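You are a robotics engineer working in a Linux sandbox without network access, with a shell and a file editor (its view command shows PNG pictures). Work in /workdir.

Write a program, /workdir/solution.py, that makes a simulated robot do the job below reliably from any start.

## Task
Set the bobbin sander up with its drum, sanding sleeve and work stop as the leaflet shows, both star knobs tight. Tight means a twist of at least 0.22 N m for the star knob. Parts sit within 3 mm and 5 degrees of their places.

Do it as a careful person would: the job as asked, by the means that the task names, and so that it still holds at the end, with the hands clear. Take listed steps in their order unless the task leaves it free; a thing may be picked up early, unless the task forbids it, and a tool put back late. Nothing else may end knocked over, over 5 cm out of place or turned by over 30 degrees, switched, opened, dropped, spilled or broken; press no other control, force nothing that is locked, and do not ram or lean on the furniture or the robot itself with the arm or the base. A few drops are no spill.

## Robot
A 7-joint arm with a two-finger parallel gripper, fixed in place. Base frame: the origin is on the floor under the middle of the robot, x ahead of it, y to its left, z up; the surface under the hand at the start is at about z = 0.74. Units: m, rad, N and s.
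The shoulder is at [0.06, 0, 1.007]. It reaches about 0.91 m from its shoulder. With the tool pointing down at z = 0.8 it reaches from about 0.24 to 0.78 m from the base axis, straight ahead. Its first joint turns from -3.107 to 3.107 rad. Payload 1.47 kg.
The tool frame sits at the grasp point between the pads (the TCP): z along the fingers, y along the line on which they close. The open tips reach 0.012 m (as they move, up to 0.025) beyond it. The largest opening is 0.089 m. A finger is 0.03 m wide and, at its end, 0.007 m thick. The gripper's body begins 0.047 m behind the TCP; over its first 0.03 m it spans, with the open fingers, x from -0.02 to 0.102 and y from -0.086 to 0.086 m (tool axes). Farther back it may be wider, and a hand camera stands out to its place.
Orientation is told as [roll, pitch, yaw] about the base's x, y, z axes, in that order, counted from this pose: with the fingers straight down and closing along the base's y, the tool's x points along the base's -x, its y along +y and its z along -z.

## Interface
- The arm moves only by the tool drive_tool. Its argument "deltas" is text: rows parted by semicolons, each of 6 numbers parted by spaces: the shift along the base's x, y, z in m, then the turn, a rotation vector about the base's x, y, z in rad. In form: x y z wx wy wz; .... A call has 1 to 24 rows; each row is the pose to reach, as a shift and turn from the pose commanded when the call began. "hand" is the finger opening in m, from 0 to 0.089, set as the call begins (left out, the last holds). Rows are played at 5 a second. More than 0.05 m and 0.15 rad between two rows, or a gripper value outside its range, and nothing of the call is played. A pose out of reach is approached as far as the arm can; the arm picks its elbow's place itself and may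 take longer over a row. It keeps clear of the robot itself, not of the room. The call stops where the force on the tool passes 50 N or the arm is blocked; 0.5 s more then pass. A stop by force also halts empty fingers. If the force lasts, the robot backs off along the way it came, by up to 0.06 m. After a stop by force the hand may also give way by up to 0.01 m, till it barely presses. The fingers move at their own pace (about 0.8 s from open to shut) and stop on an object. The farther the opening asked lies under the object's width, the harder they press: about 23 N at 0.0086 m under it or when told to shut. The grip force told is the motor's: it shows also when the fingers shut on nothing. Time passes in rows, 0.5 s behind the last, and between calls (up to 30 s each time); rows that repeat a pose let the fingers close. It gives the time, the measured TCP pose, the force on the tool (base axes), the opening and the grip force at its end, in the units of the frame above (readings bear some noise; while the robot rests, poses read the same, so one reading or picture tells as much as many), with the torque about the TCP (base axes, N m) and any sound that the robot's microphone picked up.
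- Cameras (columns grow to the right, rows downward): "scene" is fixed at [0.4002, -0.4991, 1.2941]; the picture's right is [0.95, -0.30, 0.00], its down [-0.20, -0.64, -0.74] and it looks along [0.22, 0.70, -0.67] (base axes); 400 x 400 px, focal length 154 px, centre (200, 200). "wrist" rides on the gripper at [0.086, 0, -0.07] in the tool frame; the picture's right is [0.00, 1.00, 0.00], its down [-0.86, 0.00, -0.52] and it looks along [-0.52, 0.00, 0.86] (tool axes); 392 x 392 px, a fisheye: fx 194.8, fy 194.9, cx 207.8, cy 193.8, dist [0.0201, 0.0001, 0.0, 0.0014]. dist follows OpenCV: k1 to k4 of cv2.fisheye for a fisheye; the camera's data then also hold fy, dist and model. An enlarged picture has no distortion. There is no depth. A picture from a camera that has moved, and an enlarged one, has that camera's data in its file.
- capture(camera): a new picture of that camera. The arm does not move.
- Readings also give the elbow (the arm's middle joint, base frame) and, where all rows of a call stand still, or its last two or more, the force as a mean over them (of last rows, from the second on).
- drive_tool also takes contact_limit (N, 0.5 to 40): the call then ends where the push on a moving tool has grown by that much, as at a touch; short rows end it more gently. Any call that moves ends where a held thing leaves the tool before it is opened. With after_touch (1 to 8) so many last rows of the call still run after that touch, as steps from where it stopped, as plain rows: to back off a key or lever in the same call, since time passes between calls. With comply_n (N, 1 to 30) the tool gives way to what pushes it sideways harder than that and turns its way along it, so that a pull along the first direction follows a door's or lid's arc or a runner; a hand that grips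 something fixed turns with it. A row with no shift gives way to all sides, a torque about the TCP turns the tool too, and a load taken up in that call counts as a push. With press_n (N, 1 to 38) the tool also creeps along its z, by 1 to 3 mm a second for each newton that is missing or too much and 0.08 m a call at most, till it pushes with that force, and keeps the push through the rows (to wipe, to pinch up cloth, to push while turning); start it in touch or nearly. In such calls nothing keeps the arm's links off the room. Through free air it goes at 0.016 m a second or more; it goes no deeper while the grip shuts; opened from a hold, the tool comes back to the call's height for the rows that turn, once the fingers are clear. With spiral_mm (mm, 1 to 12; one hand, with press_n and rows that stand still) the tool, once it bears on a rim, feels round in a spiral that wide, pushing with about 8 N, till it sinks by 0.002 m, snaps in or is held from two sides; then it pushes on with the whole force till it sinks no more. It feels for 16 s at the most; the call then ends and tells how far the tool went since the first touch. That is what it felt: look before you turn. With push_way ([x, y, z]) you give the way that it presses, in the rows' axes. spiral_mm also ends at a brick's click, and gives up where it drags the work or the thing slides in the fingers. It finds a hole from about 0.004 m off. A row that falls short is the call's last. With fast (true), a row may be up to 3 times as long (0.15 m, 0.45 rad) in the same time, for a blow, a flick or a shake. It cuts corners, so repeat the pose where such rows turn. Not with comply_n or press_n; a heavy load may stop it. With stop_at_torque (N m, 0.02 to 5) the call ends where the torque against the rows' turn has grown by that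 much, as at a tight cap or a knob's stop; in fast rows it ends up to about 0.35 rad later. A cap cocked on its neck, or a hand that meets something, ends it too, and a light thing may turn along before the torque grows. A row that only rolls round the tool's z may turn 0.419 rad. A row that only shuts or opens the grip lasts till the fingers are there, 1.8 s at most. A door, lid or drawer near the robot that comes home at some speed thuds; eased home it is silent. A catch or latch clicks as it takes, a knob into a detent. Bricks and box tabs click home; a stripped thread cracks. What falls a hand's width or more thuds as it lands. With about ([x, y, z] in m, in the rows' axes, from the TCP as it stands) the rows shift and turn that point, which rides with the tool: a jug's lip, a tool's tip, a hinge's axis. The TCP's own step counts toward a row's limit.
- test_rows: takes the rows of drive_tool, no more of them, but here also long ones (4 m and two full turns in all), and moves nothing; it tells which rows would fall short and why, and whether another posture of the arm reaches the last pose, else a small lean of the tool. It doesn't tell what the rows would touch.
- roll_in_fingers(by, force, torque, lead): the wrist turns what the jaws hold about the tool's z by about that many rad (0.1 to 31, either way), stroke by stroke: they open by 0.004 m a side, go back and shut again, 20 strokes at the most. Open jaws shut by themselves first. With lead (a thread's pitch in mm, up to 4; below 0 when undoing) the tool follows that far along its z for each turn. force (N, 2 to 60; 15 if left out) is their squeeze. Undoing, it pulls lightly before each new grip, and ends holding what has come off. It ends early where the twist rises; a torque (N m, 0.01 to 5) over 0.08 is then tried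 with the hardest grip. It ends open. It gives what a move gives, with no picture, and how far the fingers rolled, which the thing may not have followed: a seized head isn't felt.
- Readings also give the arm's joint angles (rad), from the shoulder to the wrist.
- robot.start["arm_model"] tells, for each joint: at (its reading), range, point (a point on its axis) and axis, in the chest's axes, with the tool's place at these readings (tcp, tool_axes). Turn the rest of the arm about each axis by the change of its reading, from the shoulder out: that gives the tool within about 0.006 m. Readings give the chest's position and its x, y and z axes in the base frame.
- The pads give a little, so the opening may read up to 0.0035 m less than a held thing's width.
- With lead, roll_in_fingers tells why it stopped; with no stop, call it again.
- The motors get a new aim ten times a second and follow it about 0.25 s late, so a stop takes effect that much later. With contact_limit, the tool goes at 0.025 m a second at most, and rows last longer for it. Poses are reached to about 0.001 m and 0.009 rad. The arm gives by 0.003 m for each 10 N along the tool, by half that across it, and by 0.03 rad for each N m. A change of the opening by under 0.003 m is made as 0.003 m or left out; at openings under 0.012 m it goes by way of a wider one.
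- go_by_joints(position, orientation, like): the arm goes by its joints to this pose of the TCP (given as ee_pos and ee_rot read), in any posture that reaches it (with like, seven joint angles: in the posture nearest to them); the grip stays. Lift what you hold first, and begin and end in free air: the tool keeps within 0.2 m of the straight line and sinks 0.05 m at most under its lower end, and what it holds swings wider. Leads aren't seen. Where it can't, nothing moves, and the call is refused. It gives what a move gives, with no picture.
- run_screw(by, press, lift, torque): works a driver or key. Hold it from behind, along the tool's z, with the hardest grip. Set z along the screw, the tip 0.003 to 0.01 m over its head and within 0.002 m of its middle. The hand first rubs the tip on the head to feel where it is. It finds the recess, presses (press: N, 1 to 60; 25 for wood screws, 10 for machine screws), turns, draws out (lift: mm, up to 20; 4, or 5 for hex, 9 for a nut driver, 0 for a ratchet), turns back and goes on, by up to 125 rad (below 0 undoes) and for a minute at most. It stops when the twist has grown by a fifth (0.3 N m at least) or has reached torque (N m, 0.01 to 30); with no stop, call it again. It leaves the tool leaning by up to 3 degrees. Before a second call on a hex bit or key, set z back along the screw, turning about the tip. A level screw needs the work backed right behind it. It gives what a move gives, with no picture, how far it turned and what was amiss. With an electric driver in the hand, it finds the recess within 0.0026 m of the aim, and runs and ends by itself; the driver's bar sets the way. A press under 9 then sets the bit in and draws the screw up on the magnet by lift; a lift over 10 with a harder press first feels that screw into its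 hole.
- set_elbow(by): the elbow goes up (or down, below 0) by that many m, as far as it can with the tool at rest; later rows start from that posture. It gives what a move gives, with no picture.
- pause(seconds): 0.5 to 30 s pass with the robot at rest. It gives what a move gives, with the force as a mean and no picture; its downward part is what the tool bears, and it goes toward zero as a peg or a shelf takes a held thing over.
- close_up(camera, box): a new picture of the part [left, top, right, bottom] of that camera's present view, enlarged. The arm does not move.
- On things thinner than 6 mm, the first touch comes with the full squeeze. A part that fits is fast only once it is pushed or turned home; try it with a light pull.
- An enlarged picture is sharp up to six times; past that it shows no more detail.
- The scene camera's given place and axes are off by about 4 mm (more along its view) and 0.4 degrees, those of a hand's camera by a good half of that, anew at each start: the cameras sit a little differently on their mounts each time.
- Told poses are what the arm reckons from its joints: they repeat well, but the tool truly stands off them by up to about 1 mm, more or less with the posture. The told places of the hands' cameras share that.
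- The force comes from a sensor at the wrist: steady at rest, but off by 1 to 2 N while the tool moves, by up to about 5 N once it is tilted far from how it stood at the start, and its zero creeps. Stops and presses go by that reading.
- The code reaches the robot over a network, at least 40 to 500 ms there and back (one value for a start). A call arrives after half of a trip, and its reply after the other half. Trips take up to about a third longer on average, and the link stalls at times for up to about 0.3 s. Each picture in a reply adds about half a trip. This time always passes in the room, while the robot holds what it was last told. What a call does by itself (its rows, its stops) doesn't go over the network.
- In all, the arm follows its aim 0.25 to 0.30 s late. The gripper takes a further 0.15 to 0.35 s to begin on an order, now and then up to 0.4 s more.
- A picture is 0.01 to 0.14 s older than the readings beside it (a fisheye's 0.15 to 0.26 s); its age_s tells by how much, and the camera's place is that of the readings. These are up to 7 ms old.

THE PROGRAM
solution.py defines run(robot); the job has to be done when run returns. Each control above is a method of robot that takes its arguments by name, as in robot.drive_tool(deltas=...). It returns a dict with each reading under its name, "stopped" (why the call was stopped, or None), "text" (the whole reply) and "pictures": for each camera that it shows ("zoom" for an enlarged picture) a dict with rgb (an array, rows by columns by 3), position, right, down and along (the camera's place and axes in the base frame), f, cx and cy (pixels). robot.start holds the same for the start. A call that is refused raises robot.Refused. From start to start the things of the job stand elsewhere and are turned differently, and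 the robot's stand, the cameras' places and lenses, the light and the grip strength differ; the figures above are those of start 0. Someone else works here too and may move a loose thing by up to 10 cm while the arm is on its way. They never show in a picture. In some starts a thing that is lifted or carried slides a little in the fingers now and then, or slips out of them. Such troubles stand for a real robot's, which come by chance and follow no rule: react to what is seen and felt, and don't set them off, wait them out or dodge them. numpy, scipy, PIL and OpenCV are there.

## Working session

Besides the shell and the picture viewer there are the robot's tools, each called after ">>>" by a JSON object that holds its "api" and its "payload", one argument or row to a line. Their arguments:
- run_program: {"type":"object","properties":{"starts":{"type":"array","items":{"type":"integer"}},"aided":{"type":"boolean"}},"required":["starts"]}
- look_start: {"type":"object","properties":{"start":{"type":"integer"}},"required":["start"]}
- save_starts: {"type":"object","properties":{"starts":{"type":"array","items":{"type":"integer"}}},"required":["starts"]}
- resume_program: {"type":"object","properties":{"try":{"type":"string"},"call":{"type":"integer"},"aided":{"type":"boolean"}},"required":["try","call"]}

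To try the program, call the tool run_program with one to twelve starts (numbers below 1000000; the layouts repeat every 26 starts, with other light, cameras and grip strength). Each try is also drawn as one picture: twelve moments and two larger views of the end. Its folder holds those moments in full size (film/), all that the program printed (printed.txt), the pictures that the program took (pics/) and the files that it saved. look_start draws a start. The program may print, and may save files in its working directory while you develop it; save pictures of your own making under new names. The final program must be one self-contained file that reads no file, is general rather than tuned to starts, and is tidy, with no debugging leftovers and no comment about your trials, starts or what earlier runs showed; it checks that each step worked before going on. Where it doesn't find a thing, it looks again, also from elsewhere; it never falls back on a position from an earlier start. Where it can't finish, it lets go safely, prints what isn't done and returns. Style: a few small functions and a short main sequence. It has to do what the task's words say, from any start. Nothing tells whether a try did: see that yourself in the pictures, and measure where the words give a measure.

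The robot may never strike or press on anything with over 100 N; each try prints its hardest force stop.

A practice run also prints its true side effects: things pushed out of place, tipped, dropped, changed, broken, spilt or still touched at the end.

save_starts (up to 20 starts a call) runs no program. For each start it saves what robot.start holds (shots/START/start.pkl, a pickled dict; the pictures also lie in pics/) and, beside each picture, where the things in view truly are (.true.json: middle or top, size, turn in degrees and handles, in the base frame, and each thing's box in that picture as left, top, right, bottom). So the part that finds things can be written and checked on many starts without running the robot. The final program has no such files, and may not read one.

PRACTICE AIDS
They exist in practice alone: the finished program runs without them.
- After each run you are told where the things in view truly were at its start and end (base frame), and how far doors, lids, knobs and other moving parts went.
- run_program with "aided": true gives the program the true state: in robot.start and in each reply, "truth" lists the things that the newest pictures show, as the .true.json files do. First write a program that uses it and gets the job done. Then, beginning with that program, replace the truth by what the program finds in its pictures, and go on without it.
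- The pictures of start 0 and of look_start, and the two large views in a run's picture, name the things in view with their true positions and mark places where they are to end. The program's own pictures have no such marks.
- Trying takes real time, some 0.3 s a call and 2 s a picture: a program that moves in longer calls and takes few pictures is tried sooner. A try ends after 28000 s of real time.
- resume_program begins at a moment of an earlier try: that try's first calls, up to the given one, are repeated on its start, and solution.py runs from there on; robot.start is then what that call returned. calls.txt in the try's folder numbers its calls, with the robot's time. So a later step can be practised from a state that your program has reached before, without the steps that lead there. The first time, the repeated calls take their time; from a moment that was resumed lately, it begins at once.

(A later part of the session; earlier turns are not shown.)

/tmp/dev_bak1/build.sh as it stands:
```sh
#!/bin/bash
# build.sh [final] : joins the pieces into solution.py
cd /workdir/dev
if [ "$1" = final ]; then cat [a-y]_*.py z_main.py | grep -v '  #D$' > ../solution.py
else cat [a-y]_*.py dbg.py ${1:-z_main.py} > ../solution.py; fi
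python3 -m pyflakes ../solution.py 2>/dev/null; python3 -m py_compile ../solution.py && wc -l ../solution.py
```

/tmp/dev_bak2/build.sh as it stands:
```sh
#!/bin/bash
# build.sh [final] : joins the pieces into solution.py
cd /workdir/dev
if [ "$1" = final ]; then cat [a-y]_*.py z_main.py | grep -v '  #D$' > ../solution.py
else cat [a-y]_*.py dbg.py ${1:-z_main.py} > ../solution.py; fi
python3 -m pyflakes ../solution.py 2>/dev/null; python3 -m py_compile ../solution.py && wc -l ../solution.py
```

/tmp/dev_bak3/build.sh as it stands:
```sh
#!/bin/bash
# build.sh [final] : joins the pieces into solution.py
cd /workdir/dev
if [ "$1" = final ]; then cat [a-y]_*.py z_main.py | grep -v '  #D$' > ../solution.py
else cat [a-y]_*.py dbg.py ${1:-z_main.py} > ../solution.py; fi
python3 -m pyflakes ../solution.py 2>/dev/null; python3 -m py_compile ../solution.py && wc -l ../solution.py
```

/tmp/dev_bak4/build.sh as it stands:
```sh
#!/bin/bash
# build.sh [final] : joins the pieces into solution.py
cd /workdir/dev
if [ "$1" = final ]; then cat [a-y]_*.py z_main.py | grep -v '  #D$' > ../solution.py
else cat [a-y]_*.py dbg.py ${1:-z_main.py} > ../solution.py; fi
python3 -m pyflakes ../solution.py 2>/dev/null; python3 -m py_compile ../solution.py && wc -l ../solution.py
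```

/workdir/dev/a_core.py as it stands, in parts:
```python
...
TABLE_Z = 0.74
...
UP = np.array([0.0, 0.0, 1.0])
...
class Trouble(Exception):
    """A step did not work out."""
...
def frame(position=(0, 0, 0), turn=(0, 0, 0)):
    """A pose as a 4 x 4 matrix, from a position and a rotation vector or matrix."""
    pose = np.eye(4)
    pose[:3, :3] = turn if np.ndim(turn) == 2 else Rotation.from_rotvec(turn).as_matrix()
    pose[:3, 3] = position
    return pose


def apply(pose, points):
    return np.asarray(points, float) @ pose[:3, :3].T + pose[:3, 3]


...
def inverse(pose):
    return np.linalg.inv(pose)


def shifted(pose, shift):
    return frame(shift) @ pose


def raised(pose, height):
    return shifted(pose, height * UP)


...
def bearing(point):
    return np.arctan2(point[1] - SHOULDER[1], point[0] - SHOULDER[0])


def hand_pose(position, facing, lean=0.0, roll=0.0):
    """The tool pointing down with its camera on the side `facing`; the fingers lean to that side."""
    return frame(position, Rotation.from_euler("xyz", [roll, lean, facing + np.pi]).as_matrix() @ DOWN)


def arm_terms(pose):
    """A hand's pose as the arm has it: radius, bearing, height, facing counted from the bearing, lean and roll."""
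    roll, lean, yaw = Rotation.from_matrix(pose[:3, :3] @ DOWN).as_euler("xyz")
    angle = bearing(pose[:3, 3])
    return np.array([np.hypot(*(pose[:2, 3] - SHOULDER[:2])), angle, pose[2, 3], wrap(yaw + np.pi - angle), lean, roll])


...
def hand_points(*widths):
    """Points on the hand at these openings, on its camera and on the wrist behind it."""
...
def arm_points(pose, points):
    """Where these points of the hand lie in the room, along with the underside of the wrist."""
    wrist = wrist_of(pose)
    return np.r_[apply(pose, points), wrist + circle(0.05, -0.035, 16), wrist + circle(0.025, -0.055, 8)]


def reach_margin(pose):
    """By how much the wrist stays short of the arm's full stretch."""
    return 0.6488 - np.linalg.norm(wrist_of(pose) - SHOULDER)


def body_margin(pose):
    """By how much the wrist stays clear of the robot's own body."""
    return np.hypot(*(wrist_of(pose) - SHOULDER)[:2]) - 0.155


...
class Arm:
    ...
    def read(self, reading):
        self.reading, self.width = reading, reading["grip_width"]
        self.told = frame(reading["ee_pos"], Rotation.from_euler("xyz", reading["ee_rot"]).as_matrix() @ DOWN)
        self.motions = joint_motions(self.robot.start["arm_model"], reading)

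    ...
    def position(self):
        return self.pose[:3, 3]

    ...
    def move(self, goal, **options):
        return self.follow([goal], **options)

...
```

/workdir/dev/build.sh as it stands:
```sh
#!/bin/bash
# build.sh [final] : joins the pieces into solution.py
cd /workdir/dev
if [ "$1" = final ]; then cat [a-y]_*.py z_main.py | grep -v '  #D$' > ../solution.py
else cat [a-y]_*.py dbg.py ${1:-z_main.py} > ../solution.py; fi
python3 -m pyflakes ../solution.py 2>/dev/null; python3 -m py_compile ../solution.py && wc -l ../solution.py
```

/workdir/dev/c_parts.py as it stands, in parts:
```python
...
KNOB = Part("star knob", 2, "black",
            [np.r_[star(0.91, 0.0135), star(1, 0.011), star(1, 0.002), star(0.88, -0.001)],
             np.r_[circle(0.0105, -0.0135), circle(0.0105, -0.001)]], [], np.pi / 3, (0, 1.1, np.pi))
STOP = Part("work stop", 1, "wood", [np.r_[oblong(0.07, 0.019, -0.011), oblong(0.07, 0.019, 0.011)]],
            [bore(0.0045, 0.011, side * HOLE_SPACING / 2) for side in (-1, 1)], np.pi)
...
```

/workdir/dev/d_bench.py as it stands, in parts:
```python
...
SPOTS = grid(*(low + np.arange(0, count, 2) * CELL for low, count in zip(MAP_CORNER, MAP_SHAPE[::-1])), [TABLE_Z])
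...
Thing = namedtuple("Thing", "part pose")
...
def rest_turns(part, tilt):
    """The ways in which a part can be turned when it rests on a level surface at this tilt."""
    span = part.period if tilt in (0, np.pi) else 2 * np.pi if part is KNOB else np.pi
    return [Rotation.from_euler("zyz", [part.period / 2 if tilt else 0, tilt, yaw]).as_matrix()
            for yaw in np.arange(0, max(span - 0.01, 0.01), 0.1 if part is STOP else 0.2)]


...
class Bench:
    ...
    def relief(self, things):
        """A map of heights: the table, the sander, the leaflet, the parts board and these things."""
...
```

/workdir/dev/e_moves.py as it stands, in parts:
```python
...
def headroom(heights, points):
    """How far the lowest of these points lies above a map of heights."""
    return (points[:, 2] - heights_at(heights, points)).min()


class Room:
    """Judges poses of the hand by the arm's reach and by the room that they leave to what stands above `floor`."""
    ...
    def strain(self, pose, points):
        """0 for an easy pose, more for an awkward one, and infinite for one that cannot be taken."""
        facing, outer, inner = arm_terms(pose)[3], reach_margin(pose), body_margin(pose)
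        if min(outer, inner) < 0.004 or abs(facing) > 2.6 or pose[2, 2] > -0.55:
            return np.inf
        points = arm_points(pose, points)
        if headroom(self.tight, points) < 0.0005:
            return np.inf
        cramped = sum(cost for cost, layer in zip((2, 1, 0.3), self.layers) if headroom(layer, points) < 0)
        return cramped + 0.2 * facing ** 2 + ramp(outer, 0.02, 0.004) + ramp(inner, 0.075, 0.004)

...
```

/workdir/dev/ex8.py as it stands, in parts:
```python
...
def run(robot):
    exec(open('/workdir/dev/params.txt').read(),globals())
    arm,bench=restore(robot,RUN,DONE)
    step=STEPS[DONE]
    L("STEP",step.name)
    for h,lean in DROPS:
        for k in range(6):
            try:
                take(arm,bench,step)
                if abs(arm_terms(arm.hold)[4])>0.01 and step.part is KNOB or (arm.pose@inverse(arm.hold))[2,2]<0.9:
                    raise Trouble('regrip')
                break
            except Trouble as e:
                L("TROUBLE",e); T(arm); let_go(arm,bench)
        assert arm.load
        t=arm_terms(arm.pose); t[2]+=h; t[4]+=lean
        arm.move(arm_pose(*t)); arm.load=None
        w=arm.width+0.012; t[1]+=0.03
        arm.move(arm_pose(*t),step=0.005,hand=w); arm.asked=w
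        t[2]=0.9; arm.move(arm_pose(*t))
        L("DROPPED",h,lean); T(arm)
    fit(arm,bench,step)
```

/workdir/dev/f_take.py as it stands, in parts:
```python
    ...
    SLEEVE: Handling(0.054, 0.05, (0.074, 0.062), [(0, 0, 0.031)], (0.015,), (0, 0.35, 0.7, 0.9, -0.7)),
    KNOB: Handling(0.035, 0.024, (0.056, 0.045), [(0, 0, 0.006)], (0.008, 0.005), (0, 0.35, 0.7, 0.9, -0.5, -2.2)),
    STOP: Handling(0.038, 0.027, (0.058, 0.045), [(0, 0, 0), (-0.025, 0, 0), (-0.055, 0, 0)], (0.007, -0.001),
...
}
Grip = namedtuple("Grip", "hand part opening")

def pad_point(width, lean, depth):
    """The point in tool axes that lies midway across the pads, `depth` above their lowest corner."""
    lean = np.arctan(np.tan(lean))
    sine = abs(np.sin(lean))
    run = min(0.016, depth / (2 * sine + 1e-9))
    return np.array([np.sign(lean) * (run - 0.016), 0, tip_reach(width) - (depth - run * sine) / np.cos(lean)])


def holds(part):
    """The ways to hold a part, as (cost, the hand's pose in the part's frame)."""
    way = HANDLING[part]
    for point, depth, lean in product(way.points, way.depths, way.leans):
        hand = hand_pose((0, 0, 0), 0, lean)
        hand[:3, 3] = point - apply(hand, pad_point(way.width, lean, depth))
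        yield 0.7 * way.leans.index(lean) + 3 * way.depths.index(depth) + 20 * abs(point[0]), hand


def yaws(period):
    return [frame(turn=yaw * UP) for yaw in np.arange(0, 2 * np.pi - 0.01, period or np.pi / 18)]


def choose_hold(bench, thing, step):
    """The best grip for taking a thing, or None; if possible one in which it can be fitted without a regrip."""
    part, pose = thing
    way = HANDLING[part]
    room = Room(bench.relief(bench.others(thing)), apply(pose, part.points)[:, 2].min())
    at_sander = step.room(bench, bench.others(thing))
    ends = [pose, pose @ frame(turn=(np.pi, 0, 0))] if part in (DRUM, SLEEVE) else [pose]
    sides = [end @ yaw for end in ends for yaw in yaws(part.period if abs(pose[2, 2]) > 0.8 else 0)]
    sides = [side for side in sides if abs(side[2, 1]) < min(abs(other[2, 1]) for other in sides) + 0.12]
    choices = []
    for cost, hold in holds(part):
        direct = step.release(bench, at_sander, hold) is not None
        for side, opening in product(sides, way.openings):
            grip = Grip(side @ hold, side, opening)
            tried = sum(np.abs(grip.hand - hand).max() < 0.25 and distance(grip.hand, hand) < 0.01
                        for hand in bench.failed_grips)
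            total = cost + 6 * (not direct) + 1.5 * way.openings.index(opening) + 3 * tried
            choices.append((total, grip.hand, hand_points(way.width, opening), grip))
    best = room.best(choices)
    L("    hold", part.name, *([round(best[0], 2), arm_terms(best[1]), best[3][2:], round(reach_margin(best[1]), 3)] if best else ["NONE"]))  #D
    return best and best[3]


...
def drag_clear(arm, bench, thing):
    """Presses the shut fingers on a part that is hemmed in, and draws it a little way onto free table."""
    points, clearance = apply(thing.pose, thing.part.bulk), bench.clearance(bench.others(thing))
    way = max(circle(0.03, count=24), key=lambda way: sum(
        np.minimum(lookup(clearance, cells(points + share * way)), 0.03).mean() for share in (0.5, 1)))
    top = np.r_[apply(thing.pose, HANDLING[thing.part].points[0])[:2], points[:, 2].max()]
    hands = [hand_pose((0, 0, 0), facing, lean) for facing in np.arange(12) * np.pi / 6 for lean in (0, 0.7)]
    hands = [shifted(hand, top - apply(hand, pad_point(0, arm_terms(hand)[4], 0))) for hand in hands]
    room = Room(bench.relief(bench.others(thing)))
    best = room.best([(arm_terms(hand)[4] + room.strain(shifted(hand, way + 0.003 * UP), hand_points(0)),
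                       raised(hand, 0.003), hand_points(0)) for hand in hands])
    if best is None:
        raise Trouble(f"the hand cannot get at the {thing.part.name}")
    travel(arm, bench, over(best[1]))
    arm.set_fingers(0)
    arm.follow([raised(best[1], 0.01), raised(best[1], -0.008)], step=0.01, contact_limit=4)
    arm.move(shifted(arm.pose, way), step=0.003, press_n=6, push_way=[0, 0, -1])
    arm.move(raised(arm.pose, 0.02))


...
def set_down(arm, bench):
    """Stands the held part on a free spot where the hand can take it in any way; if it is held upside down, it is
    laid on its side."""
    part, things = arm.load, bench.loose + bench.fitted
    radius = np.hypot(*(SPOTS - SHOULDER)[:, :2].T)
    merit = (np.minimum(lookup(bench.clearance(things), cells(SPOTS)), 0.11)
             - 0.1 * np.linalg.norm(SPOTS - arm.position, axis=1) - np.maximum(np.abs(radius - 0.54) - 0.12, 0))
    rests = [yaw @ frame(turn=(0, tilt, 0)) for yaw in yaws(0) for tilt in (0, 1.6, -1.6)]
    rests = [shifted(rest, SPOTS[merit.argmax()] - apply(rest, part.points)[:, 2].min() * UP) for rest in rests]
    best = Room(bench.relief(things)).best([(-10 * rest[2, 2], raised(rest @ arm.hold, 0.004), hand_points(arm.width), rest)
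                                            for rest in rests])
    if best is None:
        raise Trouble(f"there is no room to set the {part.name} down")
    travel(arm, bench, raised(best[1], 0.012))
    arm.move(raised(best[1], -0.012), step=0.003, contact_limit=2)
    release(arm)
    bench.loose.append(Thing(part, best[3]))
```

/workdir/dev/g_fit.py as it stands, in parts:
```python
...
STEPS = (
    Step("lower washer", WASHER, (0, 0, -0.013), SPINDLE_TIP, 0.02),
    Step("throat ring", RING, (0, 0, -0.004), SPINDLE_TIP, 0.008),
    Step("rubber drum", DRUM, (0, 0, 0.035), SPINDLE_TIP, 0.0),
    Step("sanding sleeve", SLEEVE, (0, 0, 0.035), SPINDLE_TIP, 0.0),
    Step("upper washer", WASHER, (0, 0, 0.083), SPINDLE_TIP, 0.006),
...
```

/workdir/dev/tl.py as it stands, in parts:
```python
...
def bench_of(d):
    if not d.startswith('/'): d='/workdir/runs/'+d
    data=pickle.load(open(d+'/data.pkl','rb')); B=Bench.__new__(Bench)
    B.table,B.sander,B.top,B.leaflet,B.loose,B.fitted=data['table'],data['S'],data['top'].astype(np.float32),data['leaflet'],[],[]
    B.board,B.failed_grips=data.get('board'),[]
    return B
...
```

```bash
cd /workdir && dev/lg 024_start14 "STEP" 900 | grep -v "pause" | grep -E "DROP|NOTE|TROUB|spot star|close|between|hold|sound|stopped" | uniq | cut -c1-170 | head -75
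```

```text
    spot star knob [ 0.3481 -0.2162  0.7535] 1.0 1.0 1.0
    spot star knob [ 0.3477 -0.2175  0.7535] 1.0 1.0 1.0
    close star knob @10 [ 0.3476 -0.2173  0.7535] q=0.95 tilt=[-0. -0.] | true [0.348, -0.218, 0.753] tilt 0 yaw -81.0 err=[-0.4  0.7  0.5]
    hold star knob 0.0 [ 0.3604 -0.647   0.7758  0.2859 -0.     -0.0004] (0.056,) 0.364
    between star knob @17 [ 0.3483 -0.2178  0.7535] q=0.79 tilt=[ 0.1 -0.1] | true [0.348, -0.218, 0.753] tilt 0 yaw -81.0 err=[0.3 0.2 0.5]
DROPPED 0 0.3
    NOTE star knob [0.364, -0.219, 0.753] tilt 0
    spot star knob [ 0.363  -0.2174  0.7535] 1.0 0.98 1.0
    spot star knob [ 0.3631 -0.2184  0.7534] 1.0 0.96 1.0
    close star knob @37 [ 0.3628 -0.2181  0.7535] q=0.98 tilt=[-0.  0.] | true [0.364, -0.219, 0.753] tilt 0 yaw -85.0 err=[-1.2  0.9  0.5]
    hold star knob 0.0 [ 0.3732 -0.6243  0.7758  0.1829  0.0004 -0.0001] (0.056,) 0.351
    between star knob @43 [ 0.3634 -0.2184  0.7535] q=0.80 tilt=[ 0.1 -0.1] | true [0.364, -0.219, 0.753] tilt 0 yaw -85.0 err=[-0.6  0.6  0.5]
DROPPED 0.02 0.4
    NOTE star knob [0.4, -0.244, 0.758] tilt 90
    spot star knob [ 0.4031 -0.2452  0.7535] 1.0 0.54 0.48
    spot star knob [ 0.4017 -0.2419  0.7555] 0.45 0.66 0.62
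    spot star knob [ 0.3997 -0.2454  0.7535] -1.0 0.63 0.5
    spot star knob [ 0.403  -0.2467  0.7535] 1.0 0.56 0.48
    spot star knob [ 0.3996 -0.2445  0.7555] 0.45 0.71 0.69
    spot star knob [ 0.403  -0.2433  0.7535] -1.0 0.66 0.54
    spot star knob [ 0.4021 -0.2469  0.7535] 1.0 0.56 0.47
    spot star knob [ 0.3996 -0.2437  0.7555] 0.45 0.66 0.54
    spot star knob [ 0.4015 -0.2436  0.7535] -1.0 0.61 0.4
    spot star knob [ 0.4029 -0.2461  0.7535] 1.0 0.53 0.48
    spot star knob [ 0.4016 -0.2493  0.7555] 0.45 0.64 0.44
    spot star knob [ 0.3996 -0.2456  0.7535] -1.0 0.62 0.57
    spot star knob [0.622  0.0734 0.7815] 0.45 0.5 0.31
    spot star knob [ 0.4033 -0.2457  0.7535] 1.0 0.58 0.48
    spot star knob [ 0.3997 -0.2442  0.7555] 0.45 0.78 0.65
    spot star knob [ 0.4025 -0.2424  0.7535] -1.0 0.66 0.54
    spot star knob [ 0.4024 -0.2467  0.7535] 1.0 0.57 0.43
    spot star knob [ 0.3997 -0.2441  0.7555] 0.45 0.66 0.54
    spot star knob [ 0.4018 -0.2429  0.7535] -1.0 0.61 0.41
    spot star knob [ 0.403  -0.2459  0.7535] 1.0 0.6 0.5
    spot star knob [ 0.401  -0.2418  0.7555] 0.45 0.69 0.58
    spot star knob [ 0.3995 -0.2454  0.7535] -1.0 0.68 0.54
    spot star knob [ 0.403  -0.2473  0.7535] 1.0 0.56 0.48
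    spot star knob [ 0.3994 -0.2446  0.7555] 0.45 0.74 0.62
    spot star knob [ 0.4025 -0.2432  0.7535] -1.0 0.67 0.57
    spot star knob [0.6761 0.1506 0.7795] 1.0 0.52 0.53
    spot star knob [0.6793 0.1509 0.7815] 0.45 0.58 0.4
    spot star knob [0.6808 0.1465 0.7795] -1.0 0.56 0.46
TROUBLE no star knob is seen
    NOTE star knob [0.4, -0.244, 0.758] tilt 90
    spot star knob [ 0.4031 -0.2451  0.7535] 1.0 0.55 0.47
    spot star knob [ 0.4    -0.2411  0.7555] 0.45 0.64 0.5
    spot star knob [ 0.3999 -0.2449  0.7535] -1.0 0.63 0.55
    spot star knob [0.6226 0.0733 0.7815] 0.45 0.51 0.32
    spot star knob [ 0.4035 -0.2468  0.7535] 1.0 0.58 0.52
    spot star knob [ 0.3996 -0.2444  0.7555] 0.45 0.76 0.65
    spot star knob [ 0.4028 -0.2428  0.7535] -1.0 0.66 0.5
    spot star knob [ 0.4024 -0.247   0.7535] 1.0 0.57 0.47
    spot star knob [ 0.3995 -0.2442  0.7555] 0.45 0.67 0.58
    spot star knob [ 0.4017 -0.2436  0.7535] -1.0 0.6 0.46
    spot star knob [ 0.4029 -0.246   0.7535] 1.0 0.58 0.52
    spot star knob [ 0.4012 -0.2421  0.7555] 0.45 0.67 0.52
    spot star knob [ 0.3993 -0.2449  0.7535] -1.0 0.66 0.54
    spot star knob [ 0.4031 -0.247   0.7535] 1.0 0.57 0.48
    spot star knob [ 0.3992 -0.2441  0.7555] 0.45 0.76 0.59
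    spot star knob [ 0.4022 -0.243   0.7535] -1.0 0.66 0.57
TROUBLE no star knob is seen
    NOTE star knob [0.4, -0.244, 0.758] tilt 90
    spot star knob [ 0.4031 -0.2452  0.7535] 1.0 0.54 0.49
    spot star knob [ 0.4019 -0.2494  0.7555] 0.45 0.64 0.41
    spot star knob [ 0.3997 -0.2447  0.7535] -1.0 0.64 0.57
    spot star knob [ 0.4032 -0.2467  0.7535] 1.0 0.56 0.46
    spot star knob [ 0.3993 -0.2442  0.7555] 0.45 0.78 0.65
    spot star knob [ 0.4016 -0.2424  0.7535] -1.0 0.64 0.5
    spot star knob [ 0.4026 -0.2466  0.7535] 1.0 0.55 0.46
    spot star knob [ 0.3995 -0.2438  0.7555] 0.45 0.66 0.55
    spot star knob [ 0.402  -0.2431  0.7535] -1.0 0.6 0.42
    spot star knob [ 0.4029 -0.2452  0.7535] 1.0 0.57 0.51
    spot star knob [ 0.4002 -0.2409  0.7555] 0.45 0.65 0.58
    spot star knob [ 0.3998 -0.2451  0.7535] -1.0 0.66 0.55
    spot star knob [ 0.4031 -0.2471  0.7535] 1.0 0.58 0.53
```

```bash
cd /workdir && python3 - <<'EOF'
p='dev/c_parts.py'; s=open(p).read()
s=s.replace("np.pi / 3, (0, 1.1, np.pi))","np.pi / 3,\n            (0, 1.1, np.pi / 2, np.pi))")
open(p,'w').write(s)
p='dev/f_take.py'; s=open(p).read()
s=s.replace("[(0, 0, 0.006)], (0.008, 0.005), (0, 0.35, 0.7, 0.9, -0.5, -2.2)),","[(0, 0, 0.006)], (0.008,), (0, 0.35, 0.7, 0.9)),")
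s=s.replace('''    lean = np.arctan(np.tan(lean))
''','')
s=s.replace('''Grip = namedtuple(''','''# More holds for righting a toppled knob, each by its lean and by where the head lies in tool axes.
RIGHTING = ((1.1, (0, 0, 0.018)), (-0.6, (0, 0, 0.019)), (-2.2, (-0.013, 0, 0.02)))
Grip = namedtuple(''')
s=s.replace('''20 * abs(point[0]), hand
''','''20 * abs(point[0]), hand
    for lean, between in RIGHTING if part is KNOB else ():
        hand = hand_pose((0, 0, 0), 0, lean)
        yield 2, shifted(hand, way.points[0] - apply(hand, between))
''')
old=s[s.index('    rests = [yaw @ frame'):s.index('    if best is None:\n        raise Trouble(f"there is no room')]
new='''    choices = []
    for yaw, tilt in product(yaws(0), (0, 0.17, -1.6) if part is KNOB else (0,)):
        rest = yaw @ frame(turn=(0, tilt, 0))
        rest[:3, 3] = SPOTS[merit.argmax()] - apply(rest, part.points)[:, 2].min() * UP
        choices.append((40 * abs(tilt), raised(rest @ arm.hold, 0.004), hand_points(arm.width), rest))
    best = Room(bench.relief(things)).best(choices)
'''
s=s.replace(old,new)
s=s.replace("it can take it in any way; if it is held upside down, it is","XX").replace("if it is held upside down, it is\n    laid on its side.","a knob that is held upside down\n    is laid on its side first.")
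open(p,'w').write(s)
EOF
cat > /tmp/h.py <<'EOF'
exec(open('/workdir/dev/tl.py').read())
import types
def L(*a): print(*a)
B=bench_of('020_start14'); B.fitted=[Thing(s.part,B.sander@s.seat) for s in STEPS[:7]]
for xy in ((0.4,-0.244),(0.7,-0.3),(0.3,-0.15)):
  for tilt in KNOB.tilts[1:]:
    res=[]
    for turn in rest_turns(KNOB,tilt)[::4]:
        pose=frame((*xy,TABLE_Z-(KNOB.points@turn[2]).min()),turn); B.loose=[Thing(KNOB,pose)]
        L0=L; L=lambda *a:None
        g=choose_hold(B,B.loose[0],STEPS[7]); L=L0
        if g is None: res.append(None); continue
        hold=inverse(g.part)@g.hand
        ch=[]
        for yaw,t in product(yaws(0),(0,0.17,-1.6)):
            rest=yaw@frame(turn=(0,t,0)); rest[:3,3]=(0.45,-0.3,TABLE_Z-apply(rest,KNOB.points)[:,2].min())
            ch.append((40*abs(t),raised(rest@hold,0.004),hand_points(0.04),t))
        b=Room(B.relief(B.fitted)).best(ch)
        res.append((round(float(arm_terms(g.hand)[4]),2),b and (b[3],round(float(arm_terms(b[1])[4]),2))))
    print(xy,round(tilt,2),res)
EOF
python3 /tmp/h.py
```

```text
(0.4, -0.244) 1.1 [(-0.4, (0, 0.7)), (-0.4, (0, 0.7)), (0.5, (0, -0.6)), (0.5, (0, -0.6)), (0.5, (0, -0.6)), (-0.4, (0, 0.7)), (-0.4, (0, 0.7)), (-0.4, (0, 0.7))]
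(0.4, -0.244) 1.57 [(-0.47, (0.17, 0.93)), (0.97, (0, -0.6)), (0.97, (0, -0.6)), (0.97, (0, -0.6)), (0.97, (0, -0.6)), (0.97, (0, -0.6)), (-0.47, (0.17, 0.93)), (-0.47, (0.17, 0.93))]
(0.4, -0.244) 3.14 [(0.94, (-1.6, -0.6)), (0.94, (-1.6, -0.6))]
(0.7, -0.3) 1.1 [(0.0, (0.17, 0.93)), (0.0, (0.17, 0.93)), (0.5, (0, -0.6)), (0.5, (0, -0.6)), (0.5, (0, -0.6)), (-0.4, (0, 0.7)), (0.0, (0.17, 0.93)), (0.0, (0.17, 0.93))]
(0.7, -0.3) 1.57 [None, None, (0.97, (0, -0.6)), (0.97, (0, -0.6)), (0.97, (0, -0.6)), (0.97, (0, -0.6)), None, None]
(0.7, -0.3) 3.14 [(0.94, (-1.6, -0.6)), (0.94, (-1.6, -0.6))]
(0.3, -0.15) 1.1 [(-0.4, (0, 0.7)), (-0.4, (0, 0.7)), (0.5, (0, -0.6)), None, (0.0, (0.17, 0.93)), (-0.4, (0, 0.7)), (-0.4, (0, 0.7)), (-0.4, (0, 0.7))]
(0.3, -0.15) 1.57 [(-0.47, (0.17, 0.93)), (-0.47, (0.17, 0.93)), (0.97, (0, -0.6)), None, None, (0.97, (0, -0.6)), (-0.47, (0.17, 0.93)), (-0.47, (0.17, 0.93))]
(0.3, -0.15) 3.14 [(0.94, (-1.6, -0.6)), (0.94, (-1.6, -0.6))]src:911: UserWarning: Gimbal lock detected. Setting third angle to zero since it is not possible to uniquely determine all angles.
```

```bash
cd /workdir && python3 - <<'EOF'
p='dev/f_take.py'; s=open(p).read()
s=s.replace("RIGHTING = ((1.1, (0, 0, 0.018)), (-0.6,","RIGHTING = ((1.1, (0, 0, 0.018)), (1.5, (0, 0, 0.016)), (-0.6,")
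s=s.replace("        yield 2, shifted(hand","        yield 2 + abs(lean), shifted(hand")
s=s.replace("(0, 0.17, -1.6) if","(0, 0.17, 0.57, -1.6) if")
open(p,'w').write(s)
p='dev/e_moves.py'; s=open(p).read()
s=s.replace('''        facing, outer, inner = arm_terms(pose)[3], reach_margin(pose), body_margin(pose)
        if min(outer, inner) < 0.004 or abs(facing) > 2.6 or pose[2, 2] > -0.55:
            return np.inf
        points = arm_points(pose, points)
        if headroom(self.tight, points) < 0.0005:
''','''        outer, inner = reach_margin(pose), body_margin(pose)
        if min(outer, inner) < 0.004 or pose[2, 2] > -0.55:
            return np.inf
        facing, points = arm_terms(pose)[3], arm_points(pose, points)
        if abs(facing) > 2.6 or headroom(self.tight, points) < 0.0005:
''')
open(p,'w').write(s)
EOF
sed -i 's/(0,0.17,-1.6)/(0,0.17,0.57,-1.6)/' /tmp/h.py; python3 /tmp/h.py | grep 1.57
python3 - <<'EOF'
s=open('/workdir/dev/ex8.py').read()
s=s.replace("for k in range(6):","for k in range(9):")
s=s.replace("if abs(arm_terms(arm.hold)[4])>0.01 and step.part is KNOB or (arm.pose@inverse(arm.hold))[2,2]<0.9:","if step.part is KNOB and arm.hold[2,2]>-0.999 or (arm.pose@inverse(arm.hold))[2,2]<0.9:")
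s=s.replace("t=arm_terms(arm.pose); t[2]+=h","arm.move(hand_pose((0.45,-0.3,arm.position[2]),bearing((0.45,-0.3))+1.5)); t=arm_terms(arm.pose); t[2]+=h")
open('/workdir/dev/ex8.py','w').write(s)
EOF
echo "RUN='020_start14';DONE=7;DROPS=[(0.02,0.4),(0.03,0.4),(0.03,-0.3),(0.02,0.8),(0.04,0.6)]" > dev/params.txt; dev/build.sh ex8.py
```

```text
(0.4, -0.244) 1.57 [(-0.47, (0.17, 0.93)), (0.97, (0, -0.6)), (0.97, (0, -0.6)), (0.97, (0, -0.6)), (0.97, (0, -0.6)), (0.97, (0, -0.6)), (-0.47, (0.17, 0.93)), (-0.47, (0.17, 0.93))]
(0.7, -0.3) 1.57 [None, (-0.07, (0.57, 0.93)), (0.97, (0, -0.6)), (0.97, (0, -0.6)), (0.97, (0, -0.6)), (0.97, (0, -0.6)), (-0.07, (0.57, 0.93)), None]
(0.3, -0.15) 1.57 [(-0.47, (0.17, 0.93)), (0.97, (0, -0.6)), (0.97, (0, -0.6)), None, (-0.07, (0.57, 0.93)), (0.97, (0, -0.6)), (-0.47, (0.17, 0.93)), (-0.47, (0.17, 0.93))]
1528 ../solution.py
```

>>> {"api": "resume_program", "payload": {
  "try": "022_start14",
  "call": 493,
  "aided": true
}}

```text
start 14: the program ran to its end; ended at 1949 s after 513 calls; force stops 0; side effects: none; picture: runs/025_start14/film.png
truly, at the start (base frame, m): drum washer middle [0.447, 0.309, 0.765], turned -62.0 degrees; throat ring middle [0.554, 0.315, 0.766], turned -62.0 degrees; rubber drum middle [0.487, -0.21, 0.785], turned 77.0 degrees; sanding sleeve middle [0.765, -0.288, 0.785], turned -62.0 degrees; drum washer middle [0.488, 0.231, 0.765], turned -62.0 degrees; work stop middle [0.648, -0.162, 0.751], turned 86.0 degrees; star knob middle [0.459, -0.055, 0.753], turned -97.0 degrees; star knob middle [0.345, -0.222, 0.753], turned -84.0 degrees
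truly, at the end (base frame, m): drum washer middle [0.605, 0.01, 0.849], turned -139.0 degrees; throat ring middle [0.605, 0.01, 0.762], turned -137.0 degrees; sanding sleeve middle [0.605, 0.01, 0.801], turned -42.0 degrees; work stop middle [0.605, 0.111, 0.777], turned 90.0 degrees; star knob middle [0.605, 0.01, 0.865], turned -148.0 degrees; star knob middle [0.567, 0.11, 0.801], turned -106.0 degrees; parts board middle [0.516, 0.295, 0.753], turned -62.0 degrees; leaflet middle [0.866, 0.101, 0.873], turned -98.0 degrees
Trying again, as the fingers touched something beside the star knob.
Trying again, as the stud's star knob needs another hold.
Trying again, as the stud's star knob needs another hold.
```

```bash
cd /workdir && dev/lg 025_start14 "STEP" 900 | grep -v "pause" | grep -E "DROP|NOTE|TROUB|close|between|hold|sound|stopped" | uniq | sed 's/star knob //; s/ r=.*F=/ F=/' | cut -c1-150 | head -100
```

```text
    close @9 [ 0.3443 -0.222   0.7535] q=0.96 tilt=[-0. -0.] | true [0.345, -0.222, 0.753] tilt 0 yaw -84.0 err=[-0.7  0.   0.5]
    hold 0.0 [ 0.3607 -0.6629  0.7758  0.2428 -0.     -0.0003] (0.056,) 0.364
    between @15 [ 0.345  -0.2222  0.7535] q=0.79 tilt=[ 0.1 -0.1] | true [0.345, -0.222, 0.753] tilt 0 yaw -84.0 err=[ 0.  -0.2  0.5]
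DROPPED 0.02 0.4
    NOTE [0.466, -0.257, 0.758] tilt 90
    close @39 [ 0.4645 -0.2566  0.7582] q=0.88 tilt=[23.8 52.1] | true [0.466, -0.257, 0.758] tilt 90 yaw -24.0 err=[-1.5  0.4  0.2]
    hold 9.5 [ 0.4781 -0.5506  0.7742  1.6926 -0.07    0.    ] (0.056,) 0.248
    between @47 [ 0.4657 -0.2561  0.7587] q=0.90 tilt=[23.8 52.1] | true [0.466, -0.257, 0.758] tilt 90 yaw -24.0 err=[-0.3  0.9  0.7]
TROUBLE regrip
    NOTE [0.467, -0.257, 0.771] tilt 90
  #58 drive {'cl': 2, 'n': 9} t=1065.3 p=[0.4607, -0.2419, 0.7736] F=[-0.5, 0.6, 1.7] w=0.0405 g=27.1 stopped in row 7: CONTACT
    close @67 [ 0.4762 -0.2525  0.7555] q=0.97 tilt=[ 36.2 -36. ] | true [0.478, -0.253, 0.756] tilt 63 yaw -134.0 err=[-1.8  0.5 -0.5]
    hold 7.4 [ 0.508  -0.5553  0.772  -0.2269 -0.3989 -0.0002] (0.056,) 0.117
    between @74 [ 0.4792 -0.2524  0.7563] q=0.49 tilt=[ 25.5 -44.2] | true [0.478, -0.253, 0.756] tilt 63 yaw -134.0 err=[1.2 0.6 0.3]
TROUBLE regrip
    NOTE [0.479, -0.252, 0.77] tilt 63
  #84 drive {'cl': 2, 'n': 8} t=1108.9 p=[0.4921, -0.2657, 0.7811] F=[-0.5, 0.7, 1.7] w=0.0401 g=28.0 stopped in row 7: CONTACT
    close @91 [ 0.4954 -0.2675  0.7535] q=1.00 tilt=[-0. -0.] | true [0.497, -0.268, 0.753] tilt 0 yaw -126.0 err=[-1.6  0.5  0.5]
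    hold 0.0 [ 0.511  -0.5509  0.7758  0.4377  0.0001 -0.0005] (0.056,) 0.214
    between @98 [ 0.4966 -0.2677  0.7535] q=0.71 tilt=[0. 0.] | true [0.497, -0.268, 0.753] tilt 0 yaw -126.0 err=[-0.4  0.3  0.5]
DROPPED 0.03 0.4
    NOTE [0.394, -0.329, 0.753] tilt 180
    close @119 [ 0.3935 -0.3277  0.7535] q=0.96 tilt=[0. 0.] | true [0.394, -0.329, 0.753] tilt 180 yaw -17.0 err=[-0.5  1.3  0.5]
    hold 10.2 [ 0.46   -0.7849  0.7698  0.4734  0.9418 -0.0006] (0.056,) 0.385
    between @127 [ 0.3938 -0.3277  0.7535] q=0.76 tilt=[0.1 0. ] | true [0.394, -0.329, 0.753] tilt 180 yaw -17.0 err=[-0.2  1.3  0.5]
TROUBLE regrip
    NOTE [0.394, -0.329, 0.767] tilt 180
  #136 drive {'cl': 2, 'n': 8} t=1184.6 p=[0.3947, -0.3364, 0.7706] F=[0.2, 0.4, 2.4] w=0.0354 g=27.7 stopped in row 7: CONTACT
    close @144 [ 0.3754 -0.3312  0.7582] q=0.87 tilt=[-36.7  44. ] | true [0.376, -0.332, 0.758] tilt 90 yaw 40.0 err=[-0.6  0.8  0.2]
    hold 8.6 [ 0.4357 -0.8065  0.769  -0.0697  0.9696 -0.0002] (0.056,) 0.402
    between @150 [ 0.3748 -0.3307  0.7593] q=0.64 tilt=[-36.8  43.9] | true [0.376, -0.332, 0.758] tilt 90 yaw 40.0 err=[-1.2  1.3  1.3]
TROUBLE regrip
    NOTE [0.376, -0.332, 0.771] tilt 90
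  #159 drive {'cl': 2, 'n': 8} t=1224.4 p=[0.3665, -0.3244, 0.776] F=[0.4, 0.3, 1.7] w=0.0405 g=28.0 stopped in row 7: CONTACT
    close @166 [ 0.3577 -0.3145  0.7535] q=0.99 tilt=[-0. -0.] | true [0.359, -0.315, 0.753] tilt 0 yaw 100.0 err=[-1.3  0.5  0.5]
    hold 0.0 [ 0.4331 -0.8129  0.7758  0.4542  0.0002 -0.0004] (0.056,) 0.291
    between @173 [ 0.3591 -0.3151  0.7535] q=0.76 tilt=[ 0.  -0.1] | true [0.359, -0.315, 0.753] tilt 0 yaw 100.0 err=[ 0.1 -0.1  0.5]
DROPPED 0.03 -0.3
    NOTE [0.369, -0.33, 0.753] tilt 180
    close @195 [ 0.3683 -0.3289  0.7535] q=1.00 tilt=[0. 0.] | true [0.369, -0.33, 0.753] tilt 180 yaw 99.0 err=[-0.7  1.1  0.5]
    hold 10.2 [ 0.4438 -0.8068  0.7698 -0.6126  0.9415 -0.0005] (0.056,) 0.39
    between @201 [ 0.3688 -0.3291  0.7535] q=0.76 tilt=[0. 0.] | true [0.369, -0.33, 0.753] tilt 180 yaw 99.0 err=[-0.2  0.9  0.5]
TROUBLE regrip
    NOTE [0.37, -0.329, 0.767] tilt 180
  #211 drive {'cl': 2, 'n': 9} t=1301.0 p=[0.3789, -0.3316, 0.7693] F=[0.3, 0.6, 1.3] w=0.0354 g=28.1 stopped in row 9: CONTACT
    close @217 [ 0.358  -0.3263  0.7582] q=0.80 tilt=[-36.1  44.5] | true [0.359, -0.327, 0.758] tilt 90 yaw -141.0 err=[-1.   0.7  0.2]
    hold 8.6 [ 0.4202 -0.8277  0.769  -0.0626  0.9698 -0.0001] (0.056,) 0.414
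    between @223 [ 0.357  -0.3263  0.7593] q=0.66 tilt=[-36.3  44.4] | true [0.359, -0.327, 0.758] tilt 90 yaw -141.0 err=[-2.   0.7  1.3]
TROUBLE regrip
    NOTE [0.358, -0.327, 0.772] tilt 90
  #232 drive {'cl': 2, 'n': 9} t=1334.0 p=[0.3636, -0.3201, 0.7753] F=[0.0, 0.7, 1.6] w=0.0405 g=27.8 stopped in row 8: CONTACT
    close @238 [ 0.3555 -0.3109  0.7535] q=0.99 tilt=[ 0. -0.] | true [0.356, -0.312, 0.753] tilt 0 yaw -80.0 err=[-0.5  1.1  0.5]
    hold 0.0 [ 0.429  -0.8107  0.7758  0.4595 -0.0003 -0.0002] (0.056,) 0.295
    between @244 [ 0.356  -0.3117  0.7535] q=0.73 tilt=[ 0. -0.] | true [0.356, -0.312, 0.753] tilt 0 yaw -80.0 err=[0.  0.3 0.5]
DROPPED 0.02 0.8
    NOTE [0.452, -0.363, 0.753] tilt 180
    close @266 [ 0.4506 -0.362   0.7535] q=1.00 tilt=[ 0. -0.] | true [0.452, -0.363, 0.753] tilt 180 yaw -30.0 err=[-1.4  1.   0.5]
    hold 10.2 [ 0.5243 -0.751   0.7698  0.2282  0.9419  0.    ] (0.056,) 0.332
    between @272 [ 0.4501 -0.3625  0.7535] q=0.77 tilt=[0.1 0. ] | true [0.452, -0.363, 0.753] tilt 180 yaw -30.0 err=[-1.9  0.5  0.5]
TROUBLE regrip
    NOTE [0.452, -0.363, 0.767] tilt 180
  #282 drive {'cl': 2, 'n': 8} t=1407.2 p=[0.4558, -0.3712, 0.7698] F=[-0.4, 0.6, 1.6] w=0.0354 g=27.9 stopped in row 8: CONTACT
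    close @289 [ 0.4497 -0.3525  0.7582] q=0.85 tilt=[-44.   36.7] | true [0.451, -0.353, 0.758] tilt 90 yaw -130.0 err=[-1.3  0.5  0.2]
    hold 8.6 [ 0.5038 -0.7369  0.769   0.0409  0.9695 -0.0002] (0.056,) 0.346
    between @295 [ 0.4487 -0.3522  0.7593] q=0.67 tilt=[-44.2  36.4] | true [0.451, -0.353, 0.758] tilt 90 yaw -130.0 err=[-2.3  0.8  1.3]
TROUBLE regrip
    NOTE [0.451, -0.353, 0.771] tilt 90
  #305 drive {'cl': 2, 'n': 9} t=1442.0 p=[0.4399, -0.3425, 0.7765] F=[0.0, 0.6, 1.5] w=0.0405 g=27.9 stopped in row 7: CONTACT
    close @312 [ 0.4302 -0.3343  0.7535] q=0.98 tilt=[ 0. -0.] | true [0.431, -0.335, 0.753] tilt 0 yaw 170.0 err=[-0.8  0.7  0.5]
    hold 0.0 [ 0.4989 -0.7345  0.7758 -0.4896 -0.0004  0.0002] (0.056,) 0.226
    between @318 [ 0.4307 -0.3354  0.7535] q=0.76 tilt=[ 0.1 -0.1] | true [0.431, -0.335, 0.753] tilt 0 yaw 170.0 err=[-0.3 -0.4  0.5]
DROPPED 0.04 0.6
    NOTE [0.387, -0.258, 0.753] tilt 180
    close @341 [ 0.386  -0.2576  0.7535] q=0.97 tilt=[-0.  0.] | true [0.387, -0.258, 0.753] tilt 180 yaw 172.0 err=[-1.   0.4  0.5]
    hold 10.2 [ 0.4082 -0.6793  0.7698  0.5382  0.9415 -0.    ] (0.056,) 0.428
TROUBLE the fingers touched something beside the star knob
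    NOTE [0.387, -0.258, 0.753] tilt 180
    close @367 [ 0.3867 -0.2574  0.7535] q=1.00 tilt=[ 0. -0.] | true [0.387, -0.258, 0.753] tilt 180 yaw 172.0 err=[-0.3  0.6  0.5]
    hold 10.2 [ 0.4159 -0.6468  0.7698 -1.5805  0.9415 -0.0004] (0.056,) 0.25
    between @376 [ 0.387  -0.2574  0.7535] q=0.75 tilt=[-0. -0.] | true [0.387, -0.258, 0.753] tilt 180 yaw 172.0 err=[-0.   0.6  0.5]
TROUBLE the stud's needs another hold
    NOTE [0.388, -0.259, 0.767] tilt 180
  #386 drive {'cl': 2, 'n': 8} t=1572.4 p=[0.4086, -0.2627, 0.7712] F=[-0.2, 0.5, 1.4] w=0.0354 g=28.4 stopped in row 7: CONTACT
    close @406 [ 0.4024 -0.2448  0.7582] q=0.79 tilt=[-44.   36.6] | true [0.403, -0.245, 0.758] tilt 90 yaw -130.0 err=[-0.6  0.2  0.2]
    hold 8.6 [ 0.3993 -0.6167  0.769  -0.0774  0.9697 -0.0002] (0.056,) 0.43
    between @412 [ 0.4025 -0.2448  0.7593] q=0.67 tilt=[-43.9  36.8] | true [0.403, -0.245, 0.758] tilt 90 yaw -130.0 err=[-0.5  0.2  1.3]
TROUBLE the stud's needs another hold
    NOTE [0.403, -0.245, 0.771] tilt 90
  #421 drive {'cl': 2, 'n': 9} t=1631.7 p=[0.4079, -0.255, 0.7765] F=[0.3, 0.3, 1.5] w=0.0405 g=27.7 stopped in row 8: CONTACT
    close @441 [ 0.399  -0.2479  0.7535] q=0.94 tilt=[ 0. -0.] | true [0.4, -0.248, 0.753] tilt 0 yaw -130.0 err=[-1.   0.1  0.5]
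    hold 0.0 [ 0.42   -0.6314  0.7758  0.445  -0.     -0.    ] (0.056,) 0.304
    between @447 [ 0.4002 -0.2479  0.7535] q=0.77 tilt=[ 0.1 -0. ] | true [0.4, -0.248, 0.753] tilt 0 yaw -130.0 err=[0.2 0.1 0.5]
  #456 drive {'cl': 4, 'n': 2} t=1705.9 p=[0.5664, 0.1101, 0.8314] F=[0.4, 0.7, 1.4] w=0.0354 g=27.7 stopped in row 2: CONTACT
  #505 roll_ {'by': 3.1416, 'torque': 0.4, 'lead': 1.25} t=1926.8 p=[0.5666, 0.1094, 0.8247] F=[0.1, 0.7, 1.0] w=0.0537 g=0.0 fingers rolled: 0.175 st
  #506 roll_ {'by': 3.1416, 'torque': 0.4, 'lead': 1.25} t=1939.3 p=[0.5666, 0.1093, 0.8248] F=[0.4, 0.5, 0.5] w=0.0537 g=0.1 fingers rolled: 0.0 stro
```

```bash
cd /workdir && grep -B3 -A1 "^STEP" runs/020_start13/log.txt | grep -oE "^STEP.*|#[0-9]+ [a-z_]+" | tr '\n' ' '; sed -i "s/arm.move(hand_pose((0.45,-0.3,arm.position\[2\]),bearing((0.45,-0.3))+1.5)); //" dev/ex8.py; echo "RUN='020_start13';DONE=3;DROPS=[(0.0,0.5),(0.0,-0.5),(0.01,0.6)]" > dev/params.txt; dev/build.sh ex8.py
```

```text
STEP lower washer #75 close_up STEP throat ring STEP rubber drum #150 close_up STEP sanding sleeve #184 close_up STEP upper washer #216 close_up STEP spindle's star knob #302 close_up STEP work stop #335 close_up STEP stud's star knob 1528 ../solution.py
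```

>>> {"api": "resume_program", "payload": {
  "try": "020_start13",
  "call": 150,
  "aided": true
}}

```text
start 13: the program ran to its end; ended at 467 s after 113 calls; force stops 0; side effects: none; picture: runs/026_start13/film.png
truly, at the start (base frame, m): drum washer middle [0.522, 0.401, 0.765], turned -59.0 degrees; throat ring middle [0.627, 0.413, 0.766], turned -59.0 degrees; rubber drum middle [0.727, -0.236, 0.785], turned 34.0 degrees; sanding sleeve middle [0.275, -0.207, 0.785], turned -146.0 degrees; drum washer middle [0.567, 0.326, 0.765], turned -59.0 degrees; work stop middle [0.439, -0.129, 0.751], turned 171.0 degrees; star knob middle [0.514, -0.283, 0.753], turned 108.0 degrees; star knob middle [0.564, -0.092, 0.753], turned -142.0 degrees
truly, at the end (base frame, m): drum washer middle [0.555, 0.11, 0.753], turned -86.0 degrees; throat ring middle [0.555, 0.11, 0.762], turned -80.0 degrees; rubber drum middle [0.555, 0.11, 0.801], turned 74.0 degrees; sanding sleeve middle [0.555, 0.11, 0.801], turned -81.0 degrees; drum washer middle [0.567, 0.326, 0.765], turned -59.0 degrees; work stop middle [0.439, -0.129, 0.751], turned 171.0 degrees; star knob middle [0.514, -0.283, 0.753], turned 108.0 degrees; star knob middle [0.564, -0.092, 0.753], turned -142.0 degrees; leaflet middle [0.824, 0.151, 0.873], turned -91.0 degrees; parts board middle [0.591, 0.391, 0.753], turned -59.0 degrees
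```

```bash
cd /workdir && dev/lg 026_start13 "STEP" 900 | grep -v "pause" | grep -E "DROP|NOTE|TROUB|close|between|hold|sound|stopped" | uniq | sed 's/sanding sleeve //; s/ r=.*F=/ F=/' | cut -c1-150 | head -60
```

```text
    hold 0.0 [ 0.2989 -0.7701  0.8228  0.072   0.     -0.    ] (0.074,) 0.417
    close @9 [ 0.2751 -0.2071  0.7849] q=0.98 tilt=[-0.2  0.3] | true [0.275, -0.207, 0.785] tilt 0 yaw -146.0 err=[ 0.1 -0.1 -0.1]
    hold 0.0 [ 0.2983 -0.7663  0.8229  0.0682  0.0063  0.0011] (0.074,) 0.419
    between @14 [ 0.2749 -0.2071  0.7849] q=0.90 tilt=[-0.2  0.2] | true [0.275, -0.207, 0.785] tilt 0 yaw -146.0 err=[-0.1 -0.1 -0.1]
DROPPED 0.0 0.5
    NOTE [0.306, -0.23, 0.785] tilt 0
    hold 0.0 [ 0.3372 -0.7583  0.8228  0.0602 -0.     -0.0001] (0.074,) 0.38
    close @34 [ 0.3054 -0.2306  0.7849] q=0.99 tilt=[-0.2  0.3] | true [0.306, -0.23, 0.785] tilt 0 yaw -145.0 err=[-0.6 -0.6 -0.1]
    hold 0.0 [ 0.3365 -0.7541  0.8229  0.056   0.0064  0.0014] (0.074,) 0.382
    between @40 [ 0.3057 -0.2306  0.7849] q=0.90 tilt=[-0.2  0.2] | true [0.306, -0.23, 0.785] tilt 0 yaw -145.0 err=[-0.3 -0.6 -0.1]
DROPPED 0.0 -0.5
    NOTE [0.278, -0.202, 0.785] tilt 0
    hold 0.0 [ 0.2969 -0.7517  0.8227  0.0536  0.     -0.    ] (0.074,) 0.419
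    close @62 [ 0.2773 -0.2016  0.7849] q=0.99 tilt=[-0.2  0.3] | true [0.278, -0.202, 0.785] tilt 0 yaw -142.0 err=[-0.7  0.4 -0.1]
    hold 0.0 [ 0.2962 -0.7479  0.8229  0.0498  0.0063  0.0009] (0.074,) 0.421
    between @67 [ 0.2772 -0.2017  0.7849] q=0.90 tilt=[-0.2  0.2] | true [0.278, -0.202, 0.785] tilt 0 yaw -142.0 err=[-0.8  0.3 -0.1]
DROPPED 0.01 0.6
    NOTE [0.316, -0.227, 0.785] tilt 0
    hold 0.0 [ 0.3424 -0.7302  0.8228  0.0321  0.     -0.0001] (0.074,) 0.375
    close @89 [ 0.3155 -0.2273  0.7849] q=0.98 tilt=[-0.3  0.3] | true [0.316, -0.227, 0.785] tilt 0 yaw -140.0 err=[-0.5 -0.3 -0.1]
    hold 0.0 [ 0.3417 -0.727   0.8229  0.0289  0.0065  0.0009] (0.074,) 0.377
    between @95 [ 0.3154 -0.2272  0.7849] q=0.89 tilt=[-0.2  0.2] | true [0.316, -0.227, 0.785] tilt 0 yaw -140.0 err=[-0.6 -0.2 -0.1]
```

```bash
cd /workdir && sed -i "s/t=arm_terms(arm.pose); t\[2\]+=h/arm.move(hand_pose((*AT,arm.position[2]),bearing(AT))); t=arm_terms(arm.pose); t[2]+=h/" dev/ex8.py; echo "RUN='020_start13';DONE=3;AT=(0.36,-0.33);DROPS=[(0.0,0.95),(0.0,0.95)]" > dev/params.txt; dev/build.sh ex8.py
```

```text
1528 ../solution.py
```

>>> {"api": "resume_program", "payload": {
  "try": "020_start13",
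  "call": 150,
  "aided": true
}}

```text
start 13: the program ran to its end; ended at 536 s after 147 calls; force stops 0; side effects: none; picture: runs/027_start13/film.png
truly, at the start (base frame, m): drum washer middle [0.522, 0.401, 0.765], turned -59.0 degrees; throat ring middle [0.627, 0.413, 0.766], turned -59.0 degrees; rubber drum middle [0.727, -0.236, 0.785], turned 34.0 degrees; sanding sleeve middle [0.275, -0.207, 0.785], turned -146.0 degrees; drum washer middle [0.567, 0.326, 0.765], turned -59.0 degrees; work stop middle [0.439, -0.129, 0.751], turned 171.0 degrees; star knob middle [0.514, -0.283, 0.753], turned 108.0 degrees; star knob middle [0.564, -0.092, 0.753], turned -142.0 degrees
truly, at the end (base frame, m): drum washer middle [0.555, 0.11, 0.753], turned -86.0 degrees; throat ring middle [0.555, 0.11, 0.762], turned -80.0 degrees; rubber drum middle [0.555, 0.11, 0.801], turned 74.0 degrees; sanding sleeve middle [0.555, 0.111, 0.801], turned -81.0 degrees; drum washer middle [0.567, 0.326, 0.765], turned -59.0 degrees; work stop middle [0.439, -0.129, 0.751], turned 171.0 degrees; star knob middle [0.514, -0.283, 0.753], turned 108.0 degrees; star knob middle [0.564, -0.092, 0.753], turned -142.0 degrees; leaflet middle [0.824, 0.151, 0.873], turned -91.0 degrees; parts board middle [0.591, 0.391, 0.753], turned -59.0 degrees
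```

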